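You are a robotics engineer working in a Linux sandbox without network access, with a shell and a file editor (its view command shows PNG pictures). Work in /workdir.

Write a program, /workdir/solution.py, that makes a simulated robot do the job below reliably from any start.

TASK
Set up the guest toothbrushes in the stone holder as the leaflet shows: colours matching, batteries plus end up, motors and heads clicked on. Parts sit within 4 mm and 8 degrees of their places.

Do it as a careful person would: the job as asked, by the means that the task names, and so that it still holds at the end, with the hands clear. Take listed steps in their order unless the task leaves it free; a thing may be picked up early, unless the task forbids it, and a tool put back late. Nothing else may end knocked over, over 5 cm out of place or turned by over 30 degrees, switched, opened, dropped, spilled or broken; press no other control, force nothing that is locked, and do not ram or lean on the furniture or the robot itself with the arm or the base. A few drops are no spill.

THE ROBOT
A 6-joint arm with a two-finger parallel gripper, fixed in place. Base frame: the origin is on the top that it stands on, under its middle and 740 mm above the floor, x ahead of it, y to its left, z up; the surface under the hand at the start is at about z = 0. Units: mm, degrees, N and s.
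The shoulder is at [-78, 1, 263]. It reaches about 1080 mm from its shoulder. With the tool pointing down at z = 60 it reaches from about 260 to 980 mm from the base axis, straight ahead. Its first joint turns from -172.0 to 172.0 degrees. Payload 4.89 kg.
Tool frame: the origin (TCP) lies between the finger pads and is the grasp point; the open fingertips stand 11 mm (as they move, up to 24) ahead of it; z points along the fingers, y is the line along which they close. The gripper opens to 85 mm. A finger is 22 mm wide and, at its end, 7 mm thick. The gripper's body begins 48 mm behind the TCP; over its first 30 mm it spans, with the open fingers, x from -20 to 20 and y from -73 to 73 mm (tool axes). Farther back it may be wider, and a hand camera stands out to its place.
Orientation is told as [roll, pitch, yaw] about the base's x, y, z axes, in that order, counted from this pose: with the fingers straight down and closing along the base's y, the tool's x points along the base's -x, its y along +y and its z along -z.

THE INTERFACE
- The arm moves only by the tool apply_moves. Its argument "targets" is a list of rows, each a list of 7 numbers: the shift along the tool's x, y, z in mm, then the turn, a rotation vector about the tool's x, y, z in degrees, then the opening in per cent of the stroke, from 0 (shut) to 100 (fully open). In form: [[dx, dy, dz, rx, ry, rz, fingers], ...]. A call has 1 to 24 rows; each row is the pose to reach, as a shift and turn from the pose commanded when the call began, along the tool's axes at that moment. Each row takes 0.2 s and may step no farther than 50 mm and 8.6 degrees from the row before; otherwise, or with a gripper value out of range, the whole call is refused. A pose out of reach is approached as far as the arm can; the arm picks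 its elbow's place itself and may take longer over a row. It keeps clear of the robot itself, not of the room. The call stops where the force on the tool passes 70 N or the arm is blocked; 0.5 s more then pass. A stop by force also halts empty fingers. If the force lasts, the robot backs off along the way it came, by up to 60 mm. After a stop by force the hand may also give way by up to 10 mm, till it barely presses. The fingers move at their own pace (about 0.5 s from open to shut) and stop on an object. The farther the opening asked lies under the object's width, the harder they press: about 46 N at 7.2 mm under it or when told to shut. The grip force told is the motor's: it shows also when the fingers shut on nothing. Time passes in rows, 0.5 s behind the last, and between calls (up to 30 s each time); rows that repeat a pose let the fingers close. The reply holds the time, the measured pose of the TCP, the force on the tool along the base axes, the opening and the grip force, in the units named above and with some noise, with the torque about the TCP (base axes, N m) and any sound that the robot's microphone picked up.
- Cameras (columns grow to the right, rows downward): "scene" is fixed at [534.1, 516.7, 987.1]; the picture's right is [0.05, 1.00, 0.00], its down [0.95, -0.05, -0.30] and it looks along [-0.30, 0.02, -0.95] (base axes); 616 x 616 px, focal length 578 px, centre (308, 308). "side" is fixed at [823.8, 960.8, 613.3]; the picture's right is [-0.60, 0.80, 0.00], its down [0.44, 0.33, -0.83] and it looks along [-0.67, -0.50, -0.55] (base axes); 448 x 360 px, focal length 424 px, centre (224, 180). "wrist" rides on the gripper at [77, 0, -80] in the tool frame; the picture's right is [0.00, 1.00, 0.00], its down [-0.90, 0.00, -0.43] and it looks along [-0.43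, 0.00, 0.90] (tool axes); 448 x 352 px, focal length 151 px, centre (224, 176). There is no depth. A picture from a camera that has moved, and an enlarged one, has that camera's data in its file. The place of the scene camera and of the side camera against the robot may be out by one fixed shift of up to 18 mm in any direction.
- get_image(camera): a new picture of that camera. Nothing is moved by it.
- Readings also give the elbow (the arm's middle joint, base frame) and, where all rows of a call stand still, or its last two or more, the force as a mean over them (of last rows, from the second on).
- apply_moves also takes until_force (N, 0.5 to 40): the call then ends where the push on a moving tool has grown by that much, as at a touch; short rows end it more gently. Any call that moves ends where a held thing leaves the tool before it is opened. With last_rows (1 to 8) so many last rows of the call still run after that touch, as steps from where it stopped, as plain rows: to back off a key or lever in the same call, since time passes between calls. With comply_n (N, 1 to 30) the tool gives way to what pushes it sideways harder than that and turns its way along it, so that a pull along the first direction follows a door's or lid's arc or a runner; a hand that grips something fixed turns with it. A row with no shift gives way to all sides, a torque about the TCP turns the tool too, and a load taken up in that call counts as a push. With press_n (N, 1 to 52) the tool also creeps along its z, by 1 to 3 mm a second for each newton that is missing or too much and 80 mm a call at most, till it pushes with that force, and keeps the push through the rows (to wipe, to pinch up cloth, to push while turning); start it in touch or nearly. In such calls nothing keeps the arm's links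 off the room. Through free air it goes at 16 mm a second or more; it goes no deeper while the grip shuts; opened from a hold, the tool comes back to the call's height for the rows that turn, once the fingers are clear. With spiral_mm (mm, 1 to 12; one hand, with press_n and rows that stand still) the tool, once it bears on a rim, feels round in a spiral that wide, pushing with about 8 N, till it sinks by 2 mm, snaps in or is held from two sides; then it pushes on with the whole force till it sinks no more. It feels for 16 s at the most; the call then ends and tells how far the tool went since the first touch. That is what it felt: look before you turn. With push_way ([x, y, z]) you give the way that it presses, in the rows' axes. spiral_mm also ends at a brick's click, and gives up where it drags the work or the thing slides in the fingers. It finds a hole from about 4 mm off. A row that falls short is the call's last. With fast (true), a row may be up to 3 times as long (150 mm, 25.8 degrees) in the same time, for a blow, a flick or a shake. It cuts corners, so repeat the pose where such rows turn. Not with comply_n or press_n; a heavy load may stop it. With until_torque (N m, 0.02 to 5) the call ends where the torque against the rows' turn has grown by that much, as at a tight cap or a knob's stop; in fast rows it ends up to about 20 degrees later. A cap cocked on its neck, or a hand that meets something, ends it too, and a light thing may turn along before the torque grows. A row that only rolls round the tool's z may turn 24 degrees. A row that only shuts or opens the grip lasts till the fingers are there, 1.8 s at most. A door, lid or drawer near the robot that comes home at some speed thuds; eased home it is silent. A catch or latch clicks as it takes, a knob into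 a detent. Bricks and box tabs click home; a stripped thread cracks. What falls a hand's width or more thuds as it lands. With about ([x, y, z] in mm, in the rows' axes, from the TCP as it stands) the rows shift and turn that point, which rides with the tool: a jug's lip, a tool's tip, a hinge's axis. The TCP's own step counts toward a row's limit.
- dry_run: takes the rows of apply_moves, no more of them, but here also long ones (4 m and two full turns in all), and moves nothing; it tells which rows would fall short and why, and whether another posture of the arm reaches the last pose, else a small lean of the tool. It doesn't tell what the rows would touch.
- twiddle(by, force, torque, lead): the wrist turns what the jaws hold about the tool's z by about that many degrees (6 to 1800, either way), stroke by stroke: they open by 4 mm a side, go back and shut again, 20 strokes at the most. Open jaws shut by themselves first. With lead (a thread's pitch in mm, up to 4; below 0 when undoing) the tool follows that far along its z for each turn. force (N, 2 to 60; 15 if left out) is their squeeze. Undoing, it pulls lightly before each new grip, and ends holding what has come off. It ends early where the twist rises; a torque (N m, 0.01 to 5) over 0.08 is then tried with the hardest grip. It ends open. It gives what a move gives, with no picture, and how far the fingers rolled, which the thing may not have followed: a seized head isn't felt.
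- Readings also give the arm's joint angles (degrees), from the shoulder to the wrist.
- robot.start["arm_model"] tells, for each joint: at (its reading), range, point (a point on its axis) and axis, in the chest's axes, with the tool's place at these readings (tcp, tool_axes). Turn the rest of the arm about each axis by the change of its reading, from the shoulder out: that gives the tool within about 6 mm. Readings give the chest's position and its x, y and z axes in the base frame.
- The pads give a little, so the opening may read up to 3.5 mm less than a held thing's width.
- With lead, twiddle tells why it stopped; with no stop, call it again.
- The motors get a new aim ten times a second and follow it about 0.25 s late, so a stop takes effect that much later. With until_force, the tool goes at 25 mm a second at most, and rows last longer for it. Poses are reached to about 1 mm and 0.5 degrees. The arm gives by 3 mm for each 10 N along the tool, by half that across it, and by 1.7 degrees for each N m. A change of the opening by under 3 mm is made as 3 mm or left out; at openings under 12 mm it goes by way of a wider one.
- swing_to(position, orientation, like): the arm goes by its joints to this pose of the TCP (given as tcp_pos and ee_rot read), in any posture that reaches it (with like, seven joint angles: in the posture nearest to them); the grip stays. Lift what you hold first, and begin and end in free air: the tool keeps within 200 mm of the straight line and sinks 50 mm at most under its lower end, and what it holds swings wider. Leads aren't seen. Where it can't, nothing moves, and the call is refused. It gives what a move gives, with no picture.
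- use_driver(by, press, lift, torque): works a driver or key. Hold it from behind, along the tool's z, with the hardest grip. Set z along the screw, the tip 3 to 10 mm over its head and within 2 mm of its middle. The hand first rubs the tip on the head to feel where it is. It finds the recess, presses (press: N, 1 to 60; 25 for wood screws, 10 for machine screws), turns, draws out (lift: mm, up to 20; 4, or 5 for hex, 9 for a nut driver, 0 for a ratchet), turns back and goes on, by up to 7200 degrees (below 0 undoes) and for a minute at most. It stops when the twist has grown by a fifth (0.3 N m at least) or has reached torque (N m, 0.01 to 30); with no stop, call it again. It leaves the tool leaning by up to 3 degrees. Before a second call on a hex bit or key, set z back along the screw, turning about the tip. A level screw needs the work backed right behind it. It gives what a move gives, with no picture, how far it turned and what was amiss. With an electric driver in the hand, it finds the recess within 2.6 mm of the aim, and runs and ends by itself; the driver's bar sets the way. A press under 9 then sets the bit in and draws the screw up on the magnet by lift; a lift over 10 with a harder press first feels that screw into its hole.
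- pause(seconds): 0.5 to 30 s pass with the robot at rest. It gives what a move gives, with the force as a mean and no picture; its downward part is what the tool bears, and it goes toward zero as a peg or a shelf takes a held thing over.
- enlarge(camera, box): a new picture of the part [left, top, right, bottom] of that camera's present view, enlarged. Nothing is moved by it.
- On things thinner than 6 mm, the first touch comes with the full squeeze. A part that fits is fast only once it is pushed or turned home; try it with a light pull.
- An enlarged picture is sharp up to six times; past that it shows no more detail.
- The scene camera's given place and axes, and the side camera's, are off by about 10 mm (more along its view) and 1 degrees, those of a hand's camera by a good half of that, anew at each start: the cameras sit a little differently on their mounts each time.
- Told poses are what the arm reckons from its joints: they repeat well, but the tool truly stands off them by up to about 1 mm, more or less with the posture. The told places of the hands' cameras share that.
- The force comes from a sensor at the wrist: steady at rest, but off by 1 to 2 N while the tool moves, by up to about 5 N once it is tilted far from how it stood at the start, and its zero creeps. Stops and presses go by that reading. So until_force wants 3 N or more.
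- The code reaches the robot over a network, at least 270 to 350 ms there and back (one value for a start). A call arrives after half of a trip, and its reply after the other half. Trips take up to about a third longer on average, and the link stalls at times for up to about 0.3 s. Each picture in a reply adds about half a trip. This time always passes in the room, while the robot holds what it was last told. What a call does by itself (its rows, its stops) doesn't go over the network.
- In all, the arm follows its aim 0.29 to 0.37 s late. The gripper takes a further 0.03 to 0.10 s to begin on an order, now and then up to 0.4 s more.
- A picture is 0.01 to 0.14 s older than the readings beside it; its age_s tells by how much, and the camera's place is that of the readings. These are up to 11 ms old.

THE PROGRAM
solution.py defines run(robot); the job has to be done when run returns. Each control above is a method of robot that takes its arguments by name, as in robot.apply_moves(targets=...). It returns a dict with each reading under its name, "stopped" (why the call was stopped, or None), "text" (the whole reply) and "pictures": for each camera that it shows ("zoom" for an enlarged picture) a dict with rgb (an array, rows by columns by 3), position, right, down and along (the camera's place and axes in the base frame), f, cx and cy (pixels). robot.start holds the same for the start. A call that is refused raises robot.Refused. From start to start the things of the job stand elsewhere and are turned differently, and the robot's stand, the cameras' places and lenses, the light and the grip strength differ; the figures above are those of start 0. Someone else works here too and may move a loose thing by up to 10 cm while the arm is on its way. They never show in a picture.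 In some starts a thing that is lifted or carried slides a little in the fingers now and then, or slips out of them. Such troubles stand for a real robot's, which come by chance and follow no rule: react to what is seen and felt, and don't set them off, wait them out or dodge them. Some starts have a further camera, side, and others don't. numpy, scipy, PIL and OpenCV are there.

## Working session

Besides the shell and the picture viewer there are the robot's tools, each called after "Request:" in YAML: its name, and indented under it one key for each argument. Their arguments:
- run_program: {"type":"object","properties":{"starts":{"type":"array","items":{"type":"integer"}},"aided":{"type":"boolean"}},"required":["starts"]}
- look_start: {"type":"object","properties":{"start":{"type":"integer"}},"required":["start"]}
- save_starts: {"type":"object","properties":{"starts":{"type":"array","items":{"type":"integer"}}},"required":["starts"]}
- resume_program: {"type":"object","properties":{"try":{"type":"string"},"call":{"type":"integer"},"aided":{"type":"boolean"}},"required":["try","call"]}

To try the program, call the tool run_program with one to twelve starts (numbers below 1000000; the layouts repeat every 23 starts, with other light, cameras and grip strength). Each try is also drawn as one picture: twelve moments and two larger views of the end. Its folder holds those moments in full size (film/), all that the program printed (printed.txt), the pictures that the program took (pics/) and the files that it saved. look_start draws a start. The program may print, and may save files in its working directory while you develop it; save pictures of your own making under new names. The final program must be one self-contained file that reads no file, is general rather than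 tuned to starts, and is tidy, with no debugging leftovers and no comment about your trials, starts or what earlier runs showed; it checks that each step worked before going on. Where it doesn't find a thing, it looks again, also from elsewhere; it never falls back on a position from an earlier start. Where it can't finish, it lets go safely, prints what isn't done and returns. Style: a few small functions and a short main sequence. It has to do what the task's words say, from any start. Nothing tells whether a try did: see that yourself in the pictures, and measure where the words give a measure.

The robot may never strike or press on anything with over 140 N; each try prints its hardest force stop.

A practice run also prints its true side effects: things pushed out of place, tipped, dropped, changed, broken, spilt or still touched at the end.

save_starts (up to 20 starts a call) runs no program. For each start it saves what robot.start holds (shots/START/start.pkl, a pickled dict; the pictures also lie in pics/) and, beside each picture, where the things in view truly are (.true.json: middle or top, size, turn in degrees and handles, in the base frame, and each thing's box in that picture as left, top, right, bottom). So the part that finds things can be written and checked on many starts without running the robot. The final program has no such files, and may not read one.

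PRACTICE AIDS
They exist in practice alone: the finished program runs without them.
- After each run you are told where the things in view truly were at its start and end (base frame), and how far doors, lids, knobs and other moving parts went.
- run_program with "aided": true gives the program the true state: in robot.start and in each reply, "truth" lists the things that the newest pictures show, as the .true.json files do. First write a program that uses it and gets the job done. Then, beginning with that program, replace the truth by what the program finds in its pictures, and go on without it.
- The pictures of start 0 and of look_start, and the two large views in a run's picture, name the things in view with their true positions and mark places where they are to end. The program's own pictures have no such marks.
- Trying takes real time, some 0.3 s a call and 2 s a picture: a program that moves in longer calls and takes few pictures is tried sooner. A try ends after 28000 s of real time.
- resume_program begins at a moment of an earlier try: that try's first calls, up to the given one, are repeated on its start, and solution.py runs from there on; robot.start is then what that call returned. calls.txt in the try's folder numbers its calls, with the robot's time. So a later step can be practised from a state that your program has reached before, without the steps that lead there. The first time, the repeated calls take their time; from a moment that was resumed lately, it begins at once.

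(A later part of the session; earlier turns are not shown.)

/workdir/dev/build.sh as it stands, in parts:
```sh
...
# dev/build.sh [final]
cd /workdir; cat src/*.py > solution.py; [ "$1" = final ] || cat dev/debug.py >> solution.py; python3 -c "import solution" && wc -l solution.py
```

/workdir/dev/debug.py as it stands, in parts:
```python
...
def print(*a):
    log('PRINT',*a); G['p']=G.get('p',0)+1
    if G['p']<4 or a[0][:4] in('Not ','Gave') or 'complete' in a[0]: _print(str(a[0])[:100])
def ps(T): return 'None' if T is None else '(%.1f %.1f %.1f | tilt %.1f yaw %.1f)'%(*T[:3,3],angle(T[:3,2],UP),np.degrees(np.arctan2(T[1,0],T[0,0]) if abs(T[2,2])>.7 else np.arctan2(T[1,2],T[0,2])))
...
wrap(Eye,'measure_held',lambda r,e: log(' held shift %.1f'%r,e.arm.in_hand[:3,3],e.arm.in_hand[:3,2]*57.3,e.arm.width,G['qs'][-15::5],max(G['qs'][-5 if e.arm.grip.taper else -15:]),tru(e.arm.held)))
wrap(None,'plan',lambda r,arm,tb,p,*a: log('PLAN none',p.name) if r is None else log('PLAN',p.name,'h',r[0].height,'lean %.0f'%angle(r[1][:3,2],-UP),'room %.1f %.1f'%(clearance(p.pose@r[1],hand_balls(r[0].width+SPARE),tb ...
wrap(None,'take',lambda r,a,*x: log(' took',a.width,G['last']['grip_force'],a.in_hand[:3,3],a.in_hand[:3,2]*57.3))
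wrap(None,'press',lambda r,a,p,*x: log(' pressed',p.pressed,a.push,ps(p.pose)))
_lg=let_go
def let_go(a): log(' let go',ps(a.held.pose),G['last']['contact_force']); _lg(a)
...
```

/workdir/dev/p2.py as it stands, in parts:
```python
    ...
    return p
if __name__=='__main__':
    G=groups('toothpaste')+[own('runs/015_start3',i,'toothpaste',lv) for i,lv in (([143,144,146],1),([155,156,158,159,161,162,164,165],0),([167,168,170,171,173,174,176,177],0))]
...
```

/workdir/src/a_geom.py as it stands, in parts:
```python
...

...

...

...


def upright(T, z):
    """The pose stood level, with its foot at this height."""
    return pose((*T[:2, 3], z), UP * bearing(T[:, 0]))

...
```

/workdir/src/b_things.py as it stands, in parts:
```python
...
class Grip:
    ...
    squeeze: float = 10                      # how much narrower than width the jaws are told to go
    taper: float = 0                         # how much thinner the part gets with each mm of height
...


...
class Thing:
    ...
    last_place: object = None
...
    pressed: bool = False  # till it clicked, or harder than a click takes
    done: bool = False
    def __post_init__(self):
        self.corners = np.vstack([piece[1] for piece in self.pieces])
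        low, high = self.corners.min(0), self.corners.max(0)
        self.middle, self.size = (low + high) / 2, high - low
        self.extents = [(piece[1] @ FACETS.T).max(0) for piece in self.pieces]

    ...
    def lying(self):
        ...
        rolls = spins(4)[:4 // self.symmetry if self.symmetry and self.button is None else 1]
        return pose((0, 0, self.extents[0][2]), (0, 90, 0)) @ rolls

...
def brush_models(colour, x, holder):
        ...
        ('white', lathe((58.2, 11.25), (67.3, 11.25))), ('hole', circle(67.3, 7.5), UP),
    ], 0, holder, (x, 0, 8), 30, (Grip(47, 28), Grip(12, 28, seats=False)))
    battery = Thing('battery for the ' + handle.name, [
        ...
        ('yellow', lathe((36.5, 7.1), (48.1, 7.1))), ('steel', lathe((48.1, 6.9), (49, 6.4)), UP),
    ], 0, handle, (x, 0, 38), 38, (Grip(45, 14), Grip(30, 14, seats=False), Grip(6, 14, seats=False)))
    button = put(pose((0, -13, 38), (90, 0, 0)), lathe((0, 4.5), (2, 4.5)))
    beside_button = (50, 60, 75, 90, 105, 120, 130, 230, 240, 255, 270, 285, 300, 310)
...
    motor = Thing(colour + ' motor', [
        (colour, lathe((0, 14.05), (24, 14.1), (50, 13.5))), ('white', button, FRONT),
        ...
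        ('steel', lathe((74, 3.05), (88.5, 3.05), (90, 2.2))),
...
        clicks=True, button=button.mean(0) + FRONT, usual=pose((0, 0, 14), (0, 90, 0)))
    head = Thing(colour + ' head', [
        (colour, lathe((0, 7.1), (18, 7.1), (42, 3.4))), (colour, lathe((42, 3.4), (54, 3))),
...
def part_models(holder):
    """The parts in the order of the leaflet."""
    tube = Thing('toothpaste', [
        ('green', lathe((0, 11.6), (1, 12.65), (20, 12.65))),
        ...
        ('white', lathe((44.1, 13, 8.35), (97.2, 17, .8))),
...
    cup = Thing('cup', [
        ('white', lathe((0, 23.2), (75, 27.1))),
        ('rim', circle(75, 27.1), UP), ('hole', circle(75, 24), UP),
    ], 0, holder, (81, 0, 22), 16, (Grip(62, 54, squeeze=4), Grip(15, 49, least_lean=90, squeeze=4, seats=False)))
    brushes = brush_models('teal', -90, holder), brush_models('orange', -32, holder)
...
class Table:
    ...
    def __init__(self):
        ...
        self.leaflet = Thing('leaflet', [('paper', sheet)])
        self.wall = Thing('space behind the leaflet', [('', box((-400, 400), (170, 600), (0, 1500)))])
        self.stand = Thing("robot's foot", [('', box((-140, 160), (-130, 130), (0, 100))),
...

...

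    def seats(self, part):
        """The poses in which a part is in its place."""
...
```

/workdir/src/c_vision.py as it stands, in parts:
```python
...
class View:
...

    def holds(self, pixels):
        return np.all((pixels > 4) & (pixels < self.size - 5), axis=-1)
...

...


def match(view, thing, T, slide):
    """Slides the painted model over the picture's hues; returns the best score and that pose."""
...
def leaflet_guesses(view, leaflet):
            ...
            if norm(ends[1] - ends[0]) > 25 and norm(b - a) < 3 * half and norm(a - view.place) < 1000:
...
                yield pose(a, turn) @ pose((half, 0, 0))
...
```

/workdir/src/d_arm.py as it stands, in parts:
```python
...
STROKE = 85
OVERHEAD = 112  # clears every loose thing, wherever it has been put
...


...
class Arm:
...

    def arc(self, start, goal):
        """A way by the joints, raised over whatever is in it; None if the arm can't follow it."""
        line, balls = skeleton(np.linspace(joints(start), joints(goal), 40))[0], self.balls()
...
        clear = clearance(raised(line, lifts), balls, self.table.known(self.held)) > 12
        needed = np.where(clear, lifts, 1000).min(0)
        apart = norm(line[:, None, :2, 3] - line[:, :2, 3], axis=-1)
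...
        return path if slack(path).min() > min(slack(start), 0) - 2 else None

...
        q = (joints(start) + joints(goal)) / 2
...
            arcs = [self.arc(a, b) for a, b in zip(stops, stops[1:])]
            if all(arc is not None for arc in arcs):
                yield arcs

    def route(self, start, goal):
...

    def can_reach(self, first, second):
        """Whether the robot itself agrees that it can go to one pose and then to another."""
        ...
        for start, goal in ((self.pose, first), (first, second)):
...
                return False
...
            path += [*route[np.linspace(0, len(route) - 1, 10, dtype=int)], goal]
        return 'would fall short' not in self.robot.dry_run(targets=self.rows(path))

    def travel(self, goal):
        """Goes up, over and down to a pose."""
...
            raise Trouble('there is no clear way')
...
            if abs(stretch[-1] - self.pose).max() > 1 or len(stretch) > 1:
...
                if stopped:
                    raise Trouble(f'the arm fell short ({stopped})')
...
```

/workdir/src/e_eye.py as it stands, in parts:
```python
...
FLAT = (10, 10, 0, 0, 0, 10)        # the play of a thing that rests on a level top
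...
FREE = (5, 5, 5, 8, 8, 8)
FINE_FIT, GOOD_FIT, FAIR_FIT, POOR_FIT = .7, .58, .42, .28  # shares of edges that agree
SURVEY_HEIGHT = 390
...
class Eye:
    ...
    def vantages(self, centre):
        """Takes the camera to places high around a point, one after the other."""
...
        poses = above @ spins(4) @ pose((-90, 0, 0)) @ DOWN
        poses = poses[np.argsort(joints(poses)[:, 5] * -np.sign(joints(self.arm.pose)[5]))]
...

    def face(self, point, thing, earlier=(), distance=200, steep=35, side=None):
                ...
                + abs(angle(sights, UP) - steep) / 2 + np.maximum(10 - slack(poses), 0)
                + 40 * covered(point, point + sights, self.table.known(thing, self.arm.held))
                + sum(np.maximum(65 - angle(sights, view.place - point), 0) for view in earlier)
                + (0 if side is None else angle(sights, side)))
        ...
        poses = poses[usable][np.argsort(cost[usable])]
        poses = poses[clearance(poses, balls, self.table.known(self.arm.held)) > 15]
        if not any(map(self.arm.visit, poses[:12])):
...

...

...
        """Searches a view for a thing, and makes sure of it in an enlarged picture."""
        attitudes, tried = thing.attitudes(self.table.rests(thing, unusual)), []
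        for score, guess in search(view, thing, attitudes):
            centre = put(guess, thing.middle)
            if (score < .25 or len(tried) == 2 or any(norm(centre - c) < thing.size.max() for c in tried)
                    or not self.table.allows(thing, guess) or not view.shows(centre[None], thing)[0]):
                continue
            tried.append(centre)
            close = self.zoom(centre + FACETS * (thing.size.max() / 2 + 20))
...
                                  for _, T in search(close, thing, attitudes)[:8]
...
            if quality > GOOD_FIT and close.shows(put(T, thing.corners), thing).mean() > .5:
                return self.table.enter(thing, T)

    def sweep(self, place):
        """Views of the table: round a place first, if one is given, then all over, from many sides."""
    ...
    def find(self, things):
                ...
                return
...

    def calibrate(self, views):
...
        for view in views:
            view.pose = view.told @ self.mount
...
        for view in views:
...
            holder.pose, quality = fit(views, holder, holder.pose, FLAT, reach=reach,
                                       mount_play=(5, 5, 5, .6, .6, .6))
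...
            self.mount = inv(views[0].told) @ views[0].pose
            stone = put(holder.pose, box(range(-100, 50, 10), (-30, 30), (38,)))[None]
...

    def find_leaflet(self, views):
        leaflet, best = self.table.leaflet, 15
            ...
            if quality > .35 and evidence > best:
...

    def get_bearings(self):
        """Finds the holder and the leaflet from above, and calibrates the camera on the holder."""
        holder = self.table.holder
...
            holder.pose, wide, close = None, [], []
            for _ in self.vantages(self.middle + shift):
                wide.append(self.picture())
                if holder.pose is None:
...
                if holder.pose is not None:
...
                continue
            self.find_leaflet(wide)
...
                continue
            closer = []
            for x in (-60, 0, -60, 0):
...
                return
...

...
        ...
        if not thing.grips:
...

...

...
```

```bash
cd /workdir && cp -r src tmp/src_v17 && cat > tmp/e.py <<'E'
exec(open('dev/ed.py').read())
sub('src/b_things.py',
("""    taper: float = 0                         # how much thinner the part gets with each mm of height
""","""    taper: float = 0                         # how much thinner the part gets with each mm of height
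    seats: bool = True                       # else it only serves to bring the part to a better place
"""),
("""    pressed: bool = False  #""","""    set_downs: int = 0
    pressed: bool = False  #"""),
("(Grip(47, 28),))","(Grip(47, 28), Grip(12, 28, seats=False)))"),
("(Grip(45, 14),))","(Grip(45, 14), Grip(30, 14, seats=False), Grip(6, 14, seats=False)))"),
("""    beside_button = (50, 60, 75, 90, 105, 120, 130, 230, 240, 255, 270, 285, 300, 310)
""","""    beside_button = (50, 60, 75, 90, 105, 120, 130, 230, 240, 255, 270, 285, 300, 310)
    grips = Grip(45, 28, beside_button), Grip(20, 28, least_lean=40), Grip(85, 6, least_lean=80, seats=False)
"""),
("""    ], 1, handle, (x, 0, 66), 10, (Grip(45, 28, beside_button), Grip(20, 28, least_lean=40)),
        clicks=True, button=button.mean(0) + FRONT, usual=pose((0, 0, 14), (0, 90, 0)))
""","""    ], 1, handle, (x, 0, 66), 10, grips,
        clicks=True, button=button.mean(0) + FRONT, usual=pose((0, 0, 14), (0, 90, 0)))
"""),
("""    ], 2, holder, (22, 0, 22), 16, (Grip(73, 11.5, (0, 180), 0, 6, .285), Grip(30, 25, (90, 270), 40, 4)))
""","""    ], 2, holder, (22, 0, 22), 16, (Grip(73, 11.5, (0, 180), squeeze=6, taper=.285),
                                    Grip(20, 25, least_lean=40, squeeze=4, seats=False)))
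"""),
("(Grip(62, 54, squeeze=4),))","(Grip(62, 54, squeeze=4), Grip(15, 49, least_lean=90, squeeze=4, seats=False)))"),
("box((-600, 600), (230, 600), (0, 1500))","box((-400, 400), (170, 600), (0, 1500))"),
("""        self.wall.pose = self.leaflet.pose
""",""),
("""    def seats(self, part):""",'''    def enter_leaflet(self, T):
        """The wall runs behind both the leaflet and the robot."""
        self.leaflet.pose = T
        self.wall.pose = nearest(pose(self.leaflet.centre * (1, 1, 0), UP * bearing(self.leaflet.centre))
                                 @ spins(2), T)

    def seats(self, part):'''),
)
sub('src/a_geom.py',
("""def upright(T, z):""",'''def bearing(v):
    return np.degrees(np.arctan2(v[1], v[0]))


def upright(T, z):'''),
("UP * np.degrees(np.arctan2(T[1, 0], T[0, 0])))","UP * bearing(T[:, 0]))"),
('''class Missing(Exception):
    """A thing is nowhere to be seen."""''','''class Failure(Exception):
    """The job cannot go on."""'''))
sub('src/c_vision.py',
("turn = UP * np.degrees(np.arctan2(*(b - a)[1::-1]))","turn = UP * bearing(b - a)"),
("""def match(view""",'''def best_of(fits):
    """The first fit, unless another is clearly better."""
    return max(fits, key=lambda f: f[1] + .03 * (f is fits[0]), default=(None, 0))


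def match(view'''))
sub('src/d_arm.py',
("""OVERHEAD = 112  # clears every loose thing, wherever it has been put
""","""OVERHEAD = 112  # clears every loose thing, wherever it has been put
CARRY_HEIGHT = 45
"""),
(("    def arc(self","    def can_reach"),'''    def arc(self, start, goal):
        """A way by the joints, raised over whatever is in it; None if the arm can't follow it."""
        line, balls = skeleton(np.linspace(joints(start), joints(goal), 40))[0], self.balls()
        floor = CARRY_HEIGHT if self.held else OVERHEAD
        lifts = np.maximum(floor - lowest(line, balls), 0) + np.arange(0, 330, 15)[:, None]
        clear = clearance(raised(line, lifts), balls, self.table.known(self.held)) > 12
        needed = np.where(clear, lifts, 1000).min(0)
        apart = norm(line[:, None, :2, 3] - line[:, :2, 3], axis=-1)
        path = raised(line, (needed - .7 * np.maximum(apart - 25, 0)).max(1))
        return path if slack(path).min() > min(slack(start), 0) - 2 else None

    def routes(self, start, goal):
        """One arc, then pairs of them: by way of an easy posture, or of places around the ends."""
        q = (joints(start) + joints(goal)) / 2
        around = pose(circle(0, 130, count=8))
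        vias = skeleton([q[0], 15, 90, 105, 90, q[5]])[0], *around @ goal, *around @ start
        for stops in [(start, goal)] + [(start, via, goal) for via in vias if slack(via) > 0]:
            arcs = [self.arc(a, b) for a, b in zip(stops, stops[1:])]
            if all(arc is not None for arc in arcs):
                yield arcs

    def route(self, start, goal):
        """The arcs to follow, if any: a part is carried round tall things rather than over them."""
        def effort(arcs):
            places = put(np.vstack(arcs) @ self.in_hand, self.held.middle)
            return norm(np.diff(places, axis=0), axis=1) @ places[1:, 2] ** 2
        routes = self.routes(start, goal)
        return min(routes, key=effort, default=None) if self.held else next(routes, None)

'''),
("""            route = self.route(start, goal)
            if route is None:
                return False
            path += [*route[np.linspace(0, len(route) - 1, 10, dtype=int)], goal]
""","""            arcs = self.route(start, goal)
            if arcs is None:
                return False
            route = np.vstack(arcs)
            path += [*route[np.linspace(0, len(route) - 1, 10, dtype=int)], goal]
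"""),
("""        path = self.route(self.pose, goal)
        if path is None:
            raise Trouble('there is no clear way')
        for stretch in (path[:1], path[1:], goal[None]):
            if abs(stretch[-1] - self.pose).max() > 1 or len(stretch) > 1:
                stopped = self.move(*stretch)
""","""        arcs = self.route(self.pose, goal)
        if arcs is None:
            raise Trouble('there is no clear way')
        for stretch in [piece for arc in arcs for piece in (arc[:1], arc[1:])] + [goal[None]]:
            if abs(stretch[-1] - self.pose).max() > 1 or len(stretch) > 1:
                stopped = self.move(*stretch, step=25 if self.held else 40)
"""))
sub('src/e_eye.py',
("""        bearing = np.degrees(np.arctan2(*(centre - SHOULDER)[1::-1]))
        above = pose((*centre[:2], SURVEY_HEIGHT), UP * (bearing + 5))
""","""        above = pose((*centre[:2], SURVEY_HEIGHT), UP * (bearing(centre - SHOULDER) + 5))
"""),
("""        usable = (slack(poses) > 0) & (clearance(poses, self.arm.balls(), self.table.known()) > 15)
        return filter(self.arm.visit, poses[usable])
""","""        room = clearance(poses, self.arm.balls(), self.table.known(self.arm.held))
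        return filter(self.arm.visit, poses[(slack(poses) > 0) & (room > 15)])
"""),
("self.table.known(thing))\n                + sum","self.table.known(thing, self.arm.held))\n                + sum"),
("poses[clearance(poses, balls, self.table.known()) > 15]","poses[clearance(poses, balls, self.table.known(self.arm.held)) > 15]"),
("GOOD_FIT, FAIR_FIT, POOR_FIT = .58, .42, .28 ","FINE_FIT, GOOD_FIT, FAIR_FIT, POOR_FIT = .7, .58, .42, .28 "),
(("    def recognise(","    def sweep"),'''    def jolt(self, views, part, T, quality):
        """Betters a fit by trying poses at random around it, as for a part that leans on something."""
        best = T, quality
        for shift, turn in self.random.normal(0, [[6], [15]], (60, 2, 3)):
            if best[1] < FINE_FIT:
                centre = put(best[0], part.middle)
                trial = fit(views, part, pose(centre + shift, turn) @ pose(-centre) @ best[0], FREE, reach=8)
                if trial[1] > best[1] and self.table.allows(part, trial[0]):
                    best = trial
        return best if best[1] > max(GOOD_FIT, quality + .03) else (T, quality)

    def recognise(self, view, thing, unusual=False, play=(10, 10, 1, 2, 2, 10)):
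        """Searches a view for a thing, and makes sure of it in an enlarged picture."""
        attitudes, tried = thing.attitudes(self.table.rests(thing, unusual)), []
        for score, guess in search(view, thing, attitudes):
            centre = put(guess, thing.middle)
            if (score < .25 or len(tried) == 2 or any(norm(centre - c) < thing.size.max() for c in tried)
                    or not self.table.allows(thing, guess) or not view.shows(centre[None], thing)[0]):
                continue
            tried.append(centre)
            close = self.zoom(centre + FACETS * (thing.size.max() / 2 + 20))
            T, quality = best_of([fit([close], thing, T, play, reach=thing.size.max() / 14)
                                  for _, T in search(close, thing, attitudes)[:8]
                                  if self.table.allows(thing, T)])
            if unusual and thing.grips and quality > POOR_FIT:
                T, quality = self.jolt([close], thing, T, quality)
            if quality > GOOD_FIT and close.shows(put(T, thing.corners), thing).mean() > .5:
                return self.table.enter(thing, T)

'''),
("raise Missing(', '.join(thing.name for thing in things if thing.pose is None))",
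 "raise Failure('not found: ' + ', '.join(thing.name for thing in things if thing.pose is None))"),
(("    def calibrate(","    def find_leaflet"),'''    def calibrate(self, views):
        """Corrects the camera's mounting, so that the views agree on the holder, and its colours."""
        holder, terms = self.table.holder, [np.eye(6)[2:5] / 50]
        for view in views:
            view.pose = view.told @ self.mount
            T, quality = fit([view], holder, match(view, holder, holder.pose, 40)[1], LEVEL, reach=12)
            terms.append(quality ** 4 * np.c_[np.eye(3, 2), -view.pose[:3, :3], T[:3, 3]])
        terms = np.vstack(terms)
        x = np.linalg.lstsq(terms[:, :5], terms[:, 5], rcond=None)[0]
        holder.pose[:2, 3] = x[:2]
        for view in views:
            view.pose = view.pose @ pose(x[2:])
        for reach in (8, 2):
            holder.pose, quality = fit(views, holder, holder.pose, FLAT, reach=reach,
                                       mount_play=(5, 5, 5, .6, .6, .6))
        if quality > GOOD_FIT:
            self.mount = inv(views[0].told) @ views[0].pose
            stone = put(holder.pose, box(range(-100, 50, 10), (-30, 30), (38,)))[None]
            self.stone = np.median([sample(view.rgb, view.pixels(stone)) for view in views], (0, 1, 2))
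        return quality > GOOD_FIT

'''),
("""FREE = (5,""","""LEVEL = (10, 10, 10, 0, 0, 10)
FREE = (5,"""),
("""                leaflet.pose, best = T, evidence
""","""                self.table.enter_leaflet(T)
                best = evidence
"""),
(("    def get_bearings(","    def find_button"),'''    def get_bearings(self):
        """Finds the holder and the leaflet from above, and calibrates the camera on the holder."""
        holder = self.table.holder
        for shift in [(0, 0, 0), *circle(0, 70, count=4)]:
            holder.pose, wide, close = None, [], []
            for _ in self.vantages(self.middle + shift):
                wide.append(self.picture())
                if holder.pose is None:
                    self.recognise(wide[-1], holder, play=LEVEL)
                if holder.pose is not None:
                    close.append(self.zoom(holder.bounds(holder.pose, 30)))
            if not close or not self.calibrate(close):
                continue
            self.find_leaflet(wide)
            if self.table.leaflet.pose is None:
                continue
            closer = []
            for x in (-60, 0, -60, 0):
                self.face(put(holder.pose, (x, 0, 40)), holder, closer, 170, 30)
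                closer.append(self.zoom(put(holder.pose, box((-125, 125 + 2 * x), (-45, 45), (38,)))))
            if self.calibrate(close + closer):
                return
        raise Failure('the holder or the leaflet was not found')

    def measure(self, views, thing, T, play):
        """The best fit near a pose: also shifted aside, along the first view, or up and down its seat."""
        guesses = [T, match(views[-1], thing, T, 15)[1]]
        if not thing.grips:
            return best_of([fit(views, thing, guess, FLAT, reach=5) for guess in guesses])
        if len(views) > 1:
            sight = unit(put(T, thing.middle) - views[0].place)
            guesses += list(pose(np.outer((-20, -10, 10, 20), sight)) @ T)
        seat = nearest(self.table.seats(thing), T)
        if norm((seat - T)[:2, 3]) < 20:
            guesses += list(raised(seat, np.linspace(0, thing.entry, 4)))
        best = best_of([fit(views, thing, guess, play, reach=5) for guess in guesses])
        return self.jolt(views, thing, *best) if thing.last_place is not None else best

    def inspect(self, thing):
        """Measures a thing from two sides; tells whether it is where it was thought to be."""
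        views, T = [], thing.pose
        for play, enough in ((5, 5, 1, 2, 2, 8), POOR_FIT), (FREE, (FAIR_FIT + GOOD_FIT) / 2):
            top = put(T, thing.middle * (1, 1, 1.7 if T[2, 2] > .9 and thing.button is None else 1))
            self.face(top, thing, views, max(190, thing.size.max()))
            views.append(self.zoom(thing.bounds(T, 12)))
            T, quality = self.measure(views, thing, T, play)
            if quality < enough:
                return False
        self.table.enter(thing, fit(views, thing, T, FREE if thing.grips else FLAT, reach=2)[0])
        return thing.button is None or T[2, 2] < .9 or self.find_button(thing, views)

'''),
("""        fits = [fit([view], part, slide @ part.pose, play, pads) for slide in slides]
        arm.gripped = arm.width
        T, quality = max(fits, key=lambda f: f[1] + .03 * (f is fits[0]))
""","""        T, quality = best_of([fit([view], part, slide @ part.pose, play, pads) for slide in slides])
        arm.gripped = arm.width
"""))
sub('src/f_job.py',
("LEANS = (0, 10, 20, 30, 40, 50, 60, 75, 90, 110, 130, 160)","LEANS = (0, 10, 20, 30, 40, 50, 60, 75, 90, 105, 120, 135, 150)"),
(("def holds(","def hardship"),'''def holds(part, grip):
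    """Tool poses for a grip, in the part's frame; on a lying part the tips stay off the ground."""
    leans = [lean for lean in {*LEANS, *np.negative(LEANS)} if abs(lean) >= grip.least_lean]
    turns, leans = np.array(list(product(grip.turns, leans))).T
    T = (part.pose @ pose(grip.height * UP, np.outer(turns, UP)) @ DOWN
         @ pose(turn=np.outer(leans, (0, 1, 0))) @ pose((0, 0, 11 - tips(grip.width))))
    T = T[T[:, 2, 2] < -.3]
    across, ground = T[:, :3, 1], put(part.pose, part.corners)[:, 2].min()
    ends = put(T, box((-11, 11), (0,), (tips(grip.width),)))[..., 2].min(1)
    lifts = np.maximum(ground + 2 + abs(across[:, 2]) * (grip.width / 2 + 10) - ends, 0)
    upward = UP - across * across[:, 2:]
    T = pose(upward / upward[:, 2:] * lifts[:, None]) @ T
    T = T[ends + lifts < put(part.pose, grip.height * UP)[2] - 3.5]
    return inv(part.pose) @ T[clearance(T, hand_balls(grip.width + SPARE), [part]) > 0]


'''),
("(low > 0) & (room > 0) &","(low > 0) & (room > .8) &"),
(("def destinations(","def placing_costs"),'''def destinations(table, part, seat):
    """Poses to take a part to, and their drawbacks: its seat, else a free spot for a new grip."""
    spot, detour = table.free_spot(part), 14 + 7 * part.set_downs
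    groups = [(pose(spot) @ spins(24), detour)]
    if seat and (part.button is None or part.pose[2, 2] > .9):  # a lying motor's button isn't known
        groups.append((table.seats(part), 0))
    if part.pose[2, 2] < .9:  # with its top away from the robot, it can be stood up next
        rolls = part.lying()[0] @ pose(-part.middle * UP) @ spins(24)
        outward = pose(spot, np.outer(bearing(spot - SHOULDER) + np.arange(-45, 46, 15), UP))
        groups.append((outward @ rolls[np.argmax(rolls[:, 2, :2] @ part.pose[2, :2])], 2 * detour))
    return (np.vstack([poses for poses, _ in groups]),
            np.concatenate([np.full(len(poses), cost) for poses, cost in groups]))


'''),
(("def plan(","# ------------------------------------------------------------------------------------ handling"),'''def plan(arm, table, part, random):
    """The best grip that the arm can do, the tool's pose on the part, and where to take it; or None."""
    options = []
    for grip in part.grips:
        in_part = holds(part, grip)
        picking = hardship(part.pose @ in_part, grip.width + SPARE, table.known(part))
        picking += (in_part[:, :3, 0] @ FRONT < 0) * (part.symmetry == 1)  # its front is out of sight
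        picking += random.uniform(0, .3, len(picking)) + 3 * (not grip.seats)
        goals, drawbacks = destinations(table, part, grip.seats)
        for cost, T in zip(picking[picking < np.inf], in_part[picking < np.inf]):
            costs = cost + placing_costs(table, part, grip.width, goals, drawbacks, T)
            options.append((costs.min(), grip, T, goals[costs.argmin()]))
    for cost, grip, in_part, goal in sorted(options, key=lambda option: option[0])[:40]:
        if cost < np.inf and arm.can_reach(part.pose @ in_part, goal @ in_part):
            return grip, in_part, goal


def plan_shove(table, part):
    """Tool poses from and to which the shut fingertips push a part toward open room."""
    others, corners = table.known(part), put(part.pose, part.corners)
    neighbour = min(others, key=lambda thing: thing.gap(corners).min())
    foot = pose((*part.centre[:2], corners[:, 2].min() + 5), UP * bearing(neighbour.pose[:, 0]))
    tools = np.vstack([pose((0, aside, 0), (lean, 0, 0)) @ spins(4) @ DOWN @ pose((0, 0, -tips(0)))
                       for aside, lean in product((0, -8, 8), (0, -15, 15))])
    options = []
    for frame in foot @ spins(24):
        way, back = frame[:3, 0], put(inv(frame), corners)[:, 0].min()
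        ahead = corners + np.multiply.outer((0, 20, 40, 80, 160), way)[:, None]
        room = np.min([thing.gap(ahead).min(1) for thing in others], axis=0)
        if room[:3].min() > room[0] - 1:
            strokes = pose(np.outer(back + np.array([-22, 4, 30]), way)) @ frame @ tools[:, None]
            costs = (hardship(strokes, 0, others).mean(1) + hardship(strokes[:, 0], 0, [part])
                     - np.minimum(room, 40).sum())
            options.append((costs.min(), strokes[costs.argmin()]))
    cost, stroke = min(options, key=lambda option: option[0], default=(np.inf, None))
    if cost == np.inf:
        raise Trouble('there is no room to grip or push it')
    return stroke[0], stroke[-1]


'''),
('''    """The cost of each way to hold the part (rows) with each destination (columns)."""
    T = goals @ in_part[:, None]
    swing = abs(joints(T) - joints(part.pose @ in_part)[:, None]).max(-1)
''','''    """The cost of each destination for one way to hold the part."""
    T = goals @ in_part
    swing = abs(joints(T) - joints(part.pose @ in_part)).max(-1)
'''),
("""    arm.lift(-25, step=4, until_force=4)
    let_go(arm)
""","""    arm.lift(-25, step=4, until_force=4)
    let_go(arm)
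    part.set_downs += 1
"""),
(("        goals, drawbacks = destinations(table, part)\n        goals, drawbacks = goals[","def push_home"),'''        goals, drawbacks = destinations(table, part, seat=False)
        goal = goals[placing_costs(table, part, arm.width, goals, drawbacks, inv(arm.in_hand)).argmin()]
    seated = abs(goal[2, 3] - part.seat[2]) < 1 and goal[2, 2] > .9
    arm.travel(raised(goal, part.entry + 25 if seated else CARRY_HEIGHT) @ inv(arm.in_hand))
    if eye.review(goal[:3, 3], part, table.holder):
        raise Trouble('things have been moved')
    if seated:
        insert(arm, eye, table, part)
    else:
        set_down(arm, eye, part, goal)


def shove(arm, table, part):
    """Pushes a part out of a place where it cannot be gripped."""
    start, end = plan_shove(table, part)
    arm.jaws(0)
    arm.travel(raised(start, 50))
    if arm.move(start, step=5, until_force=8):
        raise Trouble('the fingers met something')
    arm.move(end, step=4, until_force=6)
    arm.move(start)
    part.lose()


'''),
(("    elif not eye.review(part.centre, part):","def start_up"),'''    elif not eye.review(part.centre, part):
        choice = plan(arm, table, part, eye.random)
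        if choice is None and part.pose[2, 2] > .9:
            raise Trouble('there is no room to grip it')
        if choice is None:
            return shove(arm, table, part)
        take(arm, eye, part, *choice[:2])
        if entered:
            twist(arm, table, part)
        else:
            deliver(arm, eye, table, choice[2])


def recover(arm, eye, table):
    """Gets the hand empty and clear; a part that can't be taken to a free spot is lowered where it is."""
    for attempt in range(5):
        try:
            if arm.held and attempt < 3:
                deliver(arm, eye, table)
            elif arm.held:
                arm.lift(-lowest(arm.pose, arm.balls()) - 10, step=5, until_force=4)
                let_go(arm)
            return arm.lift(max(OVERHEAD - lowest(arm.pose, arm.balls()), 40))
        except (Trouble, Failure) as trouble:
            print(f'While setting it down: {trouble}.')


'''),
("""        bearing = np.degrees(np.arctan2(*(eye.middle - SHOULDER)[1::-1]))
        over = arm.pose.copy()
        over[:3, 3] = put(pose(SHOULDER, bearing * UP), (470, 0, SURVEY_HEIGHT - SHOULDER[2]))
""","""        over = arm.pose.copy()
        over[:3, 3] = *SHOULDER[:2] + 470 * unit((eye.middle - SHOULDER)[:2]), SURVEY_HEIGHT
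"""),
(("def assemble(",None),'''def complete(arm, eye, table, part):
    """Works on a part till it is seen to sit in its place."""
    part.done = False
    for _ in range(20):
        try:
            advance(arm, eye, table, part)
        except Trouble as trouble:
            print(f'The {part.name}: {trouble}.')
            recover(arm, eye, table)
        if part.done:
            return
    raise Failure(f'the {part.name} could not be put in its place')


def run(robot):
    table = Table()
    arm = Arm(robot, table)
    eye = Eye(robot, arm, table)
    try:
        start_up(arm, eye)
        eye.get_bearings()
        eye.find([table.block, *table.parts])
        for part in table.parts:
            complete(arm, eye, table, part)
        for part in table.parts:
            if part.symmetry:  # later steps may have turned it
                complete(arm, eye, table, part)
    except (Failure, Trouble, robot.Refused) as reason:
        print(f'Gave up: {reason}.')
    recover(arm, eye, table)
    undone = [part.name for part in table.parts if not part.done]
    print('Not done: ' + ', '.join(undone) if undone else 'The set is complete.')
'''))
sub('dev/debug.py',("lambda r,arm,tb,p,*a: log('PLAN'","lambda r,arm,tb,p,*a: log('PLAN none',p.name) if r is None else log('PLAN'"))
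E
python3 tmp/e.py && dev/build.sh && cat > tmp/t2.py <<'E'
exec(open('dev/off2.py').read())
def show(a,tb,p):
    t=time.time(); r=plan(a,tb,p,np.random.default_rng(0))
    return 'None' if r is None else 'h%d lean%.0f tilt%.0f->%.0f goal z%.0f %s %.1fs'%(r[0].height,angle(r[1][:3,2],-UP),angle((p.pose@r[1])[:3,2],-UP),angle((r[2]@r[1])[:3,2],-UP),r[2][2,3],'up' if r[2][2,2]>.9 else 'LYING',time.time()-t)
if __name__=='__main__':
  L=load('runs/017_start22'); v,tb=scene(L,158); p=by(tb,'toothpaste'); a=fake_arm(tb,L[156]['tool'],22); tb.enter_leaflet(tb.leaflet.pose)
  g,ip,goal=plan(a,tb,p,np.random.default_rng(0))
  a.pose=p.pose@ip; a.held=p; a.in_hand=inv(ip); a.width=10.8
  t=time.time(); r=a.route(a.pose,raised(goal,41)@ip); print(time.time()-t,[x[::8,:3,3] for x in r])
  L=load('runs/017_start14'); v,tb=scene(L,82); p=by(tb,'teal motor'); a=fake_arm(tb,L[82]['tool'],25); tb.enter_leaflet(tb.leaflet.pose)
  print(show(a,tb,p))
  by(tb,'teal motor').pose=tb.seats(p)[0]
  for name in ('orange motor','teal head','toothpaste','cup','orange handle','battery for the orange handle'):
    p=by(tb,name); keep=p.pose; s=tb.free_spot(p); b=bearing(s-SHOULDER)
    for k,T in enumerate(p.lying()[:2]):
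      for yaw in (0,45,90,180,-90):
        p.pose=pose(s,UP*(b+yaw))@T@pose(-p.middle*UP); p.pose=raised(p.pose,-put(p.pose,p.corners)[:,2].min()); print(name,k,yaw,show(a,tb,p),flush=True)
    if not p.symmetry: p.pose=pose(s)@pose(p.size*UP,(180,0,0)); print(name,'inverted',show(a,tb,p))
    p.pose=keep
E
timeout 570 python3 tmp/t2.py
```

```text
1443 solution.py
2.0342392921447754 [array([[221.58, 660.71, 131.29],
       [194.23, 624.27, 141.25],
       [167.26, 584.64, 139.28],
       [141.02, 542.19, 137.08],
       [115.82, 497.37, 145.47]]), array([[ 94.85, 456.56, 156.38],
       [118.24, 439.09, 165.29],
       [139.28, 420.65, 165.77],
       [157.96, 401.51, 164.52],
       [174.32, 381.93, 150.2 ]])]
h85 lean120 tilt41->41 goal z14 LYING 0.2s
orange motor 0 0 h20 lean40 tilt52->40 goal z0 up 0.4s
orange motor 0 45 h20 lean40 tilt52->40 goal z0 up 0.5s
orange motor 0 90 h20 lean50 tilt40->50 goal z0 up 0.4s
orange motor 0 180 h20 lean50 tilt40->50 goal z0 up 0.4s
orange motor 0 -90 h20 lean50 tilt40->50 goal z0 up 0.4s
teal head 0 0 h17 lean90 tilt0->0 goal z7 LYING 0.2s
teal head 0 45 h17 lean90 tilt0->0 goal z7 LYING 0.2s
teal head 0 90 h17 lean60 tilt30->60 goal z0 up 0.2s
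teal head 0 180 h17 lean60 tilt30->60 goal z0 up 0.2s
teal head 0 -90 h17 lean50 tilt40->50 goal z0 up 0.2s
teal head 1 0 h17 lean50 tilt42->50 goal z0 up 0.4s
teal head 1 45 h17 lean60 tilt33->60 goal z0 up 0.4s
teal head 1 90 h17 lean60 tilt30->60 goal z0 up 0.4s
teal head 1 180 h17 lean60 tilt30->60 goal z0 up 0.3s
teal head 1 -90 h63 lean50 tilt40->50 goal z0 up 0.3s
toothpaste 0 0 h73 lean50 tilt40->50 goal z22 up 0.5s
toothpaste 0 45 h73 lean75 tilt15->75 goal z22 up 0.5s
toothpaste 0 90 h73 lean90 tilt0->0 goal z13 LYING 0.4s
toothpaste 0 180 h73 lean50 tilt40->50 goal z22 up 0.4s
toothpaste 0 -90 h73 lean50 tilt40->50 goal z22 up 0.5s
toothpaste 1 0 h20 lean50 tilt40->50 goal z0 up 0.3s
toothpaste 1 45 h20 lean50 tilt40->50 goal z0 up 0.4s
toothpaste 1 90 h20 lean90 tilt0->0 goal z13 LYING 0.3s
toothpaste 1 180 h20 lean60 tilt30->60 goal z0 up 0.3s
toothpaste 1 -90 h20 lean50 tilt40->50 goal z0 up 0.3s
cup 0 0 h62 lean50 tilt40->50 goal z22 up 0.5s
cup 0 45 h62 lean60 tilt33->60 goal z22 up 0.5s
cup 0 90 h62 lean75 tilt21->75 goal z22 up 0.5s
cup 0 180 h62 lean50 tilt42->50 goal z22 up 0.5s
cup 0 -90 h62 lean40 tilt50->40 goal z22 up 0.6s
cup inverted h15 lean135 tilt45->45 goal z27 LYING 0.5s
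orange handle 0 0 h47 lean50 tilt40->50 goal z8 up 0.5s
orange handle 0 45 h47 lean60 tilt33->60 goal z8 up 0.5s
orange handle 0 90 h47 lean75 tilt21->75 goal z8 up 0.4s
orange handle 0 180 h47 lean50 tilt42->50 goal z8 up 0.5s
orange handle 0 -90 h47 lean40 tilt50->40 goal z8 up 0.6s
orange handle inverted h12 lean135 tilt45->45 goal z14 LYING 0.7s
battery for the orange handle 0 0 h45 lean50 tilt40->50 goal z38 up 0.4s
battery for the orange handle 0 45 h45 lean60 tilt30->60 goal z38 up 0.3s
battery for the orange handle 0 90 h45 lean60 tilt30->60 goal z38 up 0.3s
battery for the orange handle 0 180 h45 lean50 tilt40->50 goal z38 up 0.3s
battery for the orange handle 0 -90 h45 lean50 tilt40->50 goal z38 up 0.4s
battery for the orange handle inverted None
```

```bash
cd /workdir && cat > tmp/e.py <<'E'
exec(open('dev/ed.py').read())
sub('src/f_job.py',
(('    """Tool poses for a grip','    T = T[T[:, 2, 2] < -.3]'),'''    """Tool poses for a grip, in the part's frame; where it lies or is to lie, the tips stay off the ground."""
    leans = [lean for lean in {*LEANS, *np.negative(LEANS)} if abs(lean) >= grip.least_lean]
    turns, leans = np.array(list(product(grip.turns, leans))).T
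    T = DOWN @ pose(turn=np.outer(leans, (0, 1, 0))) @ pose((0, 0, 11 - tips(grip.width)))
    if part.pose[2, 2] < -.3:
        T[:, 0, 3] += np.sign(leans) * np.maximum(11 * abs(T[:, 0, :3]).sum(1) + 2 - part.radius, 0)
    T = part.pose @ pose(grip.height * UP, np.outer(turns, UP)) @ T
'''),
("""    T = T[ends + lifts < put(part.pose, grip.height * UP)[2] - 3.5]""","""    T = T[(lifts == 0) | (ends + lifts < put(part.pose, grip.height * UP)[2] - 3.5)]"""))
sub('src/b_things.py',
("""for piece in self.pieces]

    @property""","""for piece in self.pieces]
        self.radius = self.pieces[0][1][:, 0].max()

    @property"""),("self.extents[0][2]","self.radius"))
E
python3 tmp/e.py; cat > tmp/t3.py <<'E'
exec(open('tmp/t2.py').read().split('if __name__')[0])
L=load('runs/017_start14'); v,tb=scene(L,82); a=fake_arm(tb,L[82]['tool'],25); tb.enter_leaflet(tb.leaflet.pose)
p=by(tb,'battery for the orange handle'); s=tb.free_spot(p); p.pose=pose(s)@pose(p.size*UP,(180,0,0)); print('inverted',show(a,tb,p))
for run,far,near in (('4',[1,3,6,9],[]),('2',[2,4,6,8],[9,10,11,12]),('2',[15,17,19,21],[22,23,24,25]),('2',[28,30],[31,32,33,34]),('14',[2,4,6,8],[9,10,11,12]),('7',[2,4,6,8],[9,10,11,12])):
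    L=load('runs/017_start'+run); tb=Table(); e=Eye.__new__(Eye); e.table=tb; e.mount=pose(); e.stone=None
    h=[x for x in L[0]['truth'] if 'holder' in x['name']][0]
    vs=[raw(L,i,tb) for i in far]
    T,q=best_of([fit(vs[:1],tb.holder,T,LEVEL,reach=17) for _,T in search(vs[0],tb.holder,tb.holder.attitudes([pose()]))[:8]]); tb.enter(tb.holder,T)
    print(run,q,ps(T),h['centre'],h['yaw'])
    print(e.calibrate(vs),ps(tb.holder.pose),e.mount[:3,3],turn_of(e.mount))
    vs+=[raw(L,i,tb,e.mount,e.stone) for i in near]
    print(e.calibrate(vs),ps(tb.holder.pose),e.mount[:3,3],turn_of(e.mount),fit(vs,tb.holder,tb.holder.pose,FLAT)[1])
E
python3 tmp/t3.py
```

```text
inverted h6 lean135 tilt45->45 goal z7 LYING 0.6s
4 0.921238040610209 (228.3 487.8 19.0 | tilt 0.0 yaw -92.1) [224.0, 479.0, 19.0] -92.0
True (223.3 479.3 -0.0 | tilt 0.0 yaw -92.0) [-1.26  1.07 21.42] [ 0.12 -0.19 -0.18]
True (223.3 479.3 0.0 | tilt 0.0 yaw -92.0) [-1.14  1.27 21.41] [ 0.14 -0.2  -0.21] 0.8773353172298264
2 0.8251793417493997 (347.3 408.2 -13.1 | tilt 0.0 yaw 35.6) [359.0, 417.0, 19.0] 35.0
True (359.1 415.6 0.0 | tilt 0.0 yaw 35.2) [  6.53  -4.09 -16.42] [0.07 0.29 0.41]
True (359.3 415.8 -0.0 | tilt 0.0 yaw 35.4) [  6.13  -5.24 -16.95] [-0.06  0.35  0.24] 0.8477286448227339
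2 0.908675639479922 (350.3 427.6 -13.5 | tilt 0.0 yaw 35.4) [359.0, 417.0, 19.0] 35.0
True (358.9 415.7 0.0 | tilt 0.0 yaw 35.2) [  5.46  -4.4  -16.32] [0.05 0.41 0.42]
True (359.1 416.0 0.0 | tilt 0.0 yaw 35.3) [  5.53  -4.17 -16.49] [0.08 0.42 0.31] 0.7956939846242236
2 0.9162052022788382 (351.4 427.8 -12.9 | tilt 0.0 yaw 35.5) [359.0, 417.0, 19.0] 35.0
True (359.3 415.9 0.0 | tilt 0.0 yaw 35.3) [  6.34  -4.2  -16.43] [0.02 0.3  0.27]
True (359.4 415.9 0.0 | tilt 0.0 yaw 35.4) [  6.39  -4.44 -16.74] [-0.01  0.29  0.24] 0.8629809439254674
14 0.8011903626180893 (145.2 498.4 -7.7 | tilt 0.0 yaw -5.3) [144.0, 506.0, 19.0] -5.0
True (144.0 506.3 0.0 | tilt 0.0 yaw -5.4) [ -3.72  -1.84 -10.52] [ 0.15  0.05 -0.02]
True (144.1 505.8 0.0 | tilt 0.0 yaw -5.2) [ -4.69  -1.71 -10.8 ] [ 0.17  0.17 -0.16] 0.8316926195047609
7 0.8556713872035594 (271.0 641.6 11.7 | tilt 0.0 yaw 178.1) [275.0, 644.0, 19.0] 178.0
True (274.9 643.9 0.0 | tilt 0.0 yaw 178.4) [ 6.27 -7.16  8.81] [ 0.06 -0.32 -0.3 ]
True (275.0 643.7 0.0 | tilt 0.0 yaw 178.1) [ 5.77 -6.87  9.31] [ 0.09 -0.28  0.04] 0.8447817110669226
```

```bash
cd /workdir && cat > dev/inject.py <<'E'

# ---- fault injection: drops parts on the way
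_travel=Arm.travel; DROPS={}
def travel(self,goal):
    p=self.held
    if 'rng' not in G: G['rng']=np.random.default_rng(int(abs(self.robot.start['pictures']['wrist']['rgb'].sum())))
    rng=G['rng']
    if p and DROPS.get(p.name,0)<1 and rng.random()<(.3 if 'motor' in p.name or 'handle' in p.name else .55):
        arcs=self.route(self.pose,goal)
        if arcs is not None:
            DROPS[p.name]=1; path=np.vstack(arcs); f=rng.choice([rng.uniform(0,1),rng.uniform(.8,1)]); k=max(2,int(f*len(path)))
            self.move(path[0]); self.move(*path[1:k],step=25)
            log('INJECT',p.name,'f %.2f'%f,ps(p.pose),put(inv(self.table.holder.pose),p.pose[:3,3]))
            self.robot.apply_moves(targets=[[0]*6+[100*(self.width+5)/85]]*4)
            self.hold_still(3)
    _travel(self,goal)
Arm.travel=travel
_complete=complete
def complete(arm,eye,table,part):
    if part.name in G.setdefault('failed',[]) or not (part.base is table.holder or part.base.done): return
    try: _complete(arm,eye,table,part)
    except Failure as f: print('Gave up',f); _print(f); G['failed'].append(part.name); recover(arm,eye,table); part.pose is None and table.loose.remove(part)
E
cat > dev/build.sh <<'E'
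#!/bin/bash
# dev/build.sh [final|inject]
cd /workdir; cat src/*.py > solution.py; [ "$1" = final ] || cat dev/debug.py >> solution.py; [ "$1" = inject ] && cat dev/inject.py >> solution.py; python3 -c "import solution" && wc -l solution.py
E
python3 - <<'E'
exec(open('dev/ed.py').read())
sub('dev/debug.py',("_lg=let_go","wrap(None,'plan_shove',lambda r,tb,p: log('SHOVE',p.name,ps(p.pose),r[0][:3,3],r[1][:3,3]))\nwrap(Eye,'measure',lambda r,e,v,t,*a: G.update(q=r[1]))\n_lg=let_go"),("G['p']<4","G['p']<2"))
E
dev/build.sh
```

```text
1448 solution.py
```

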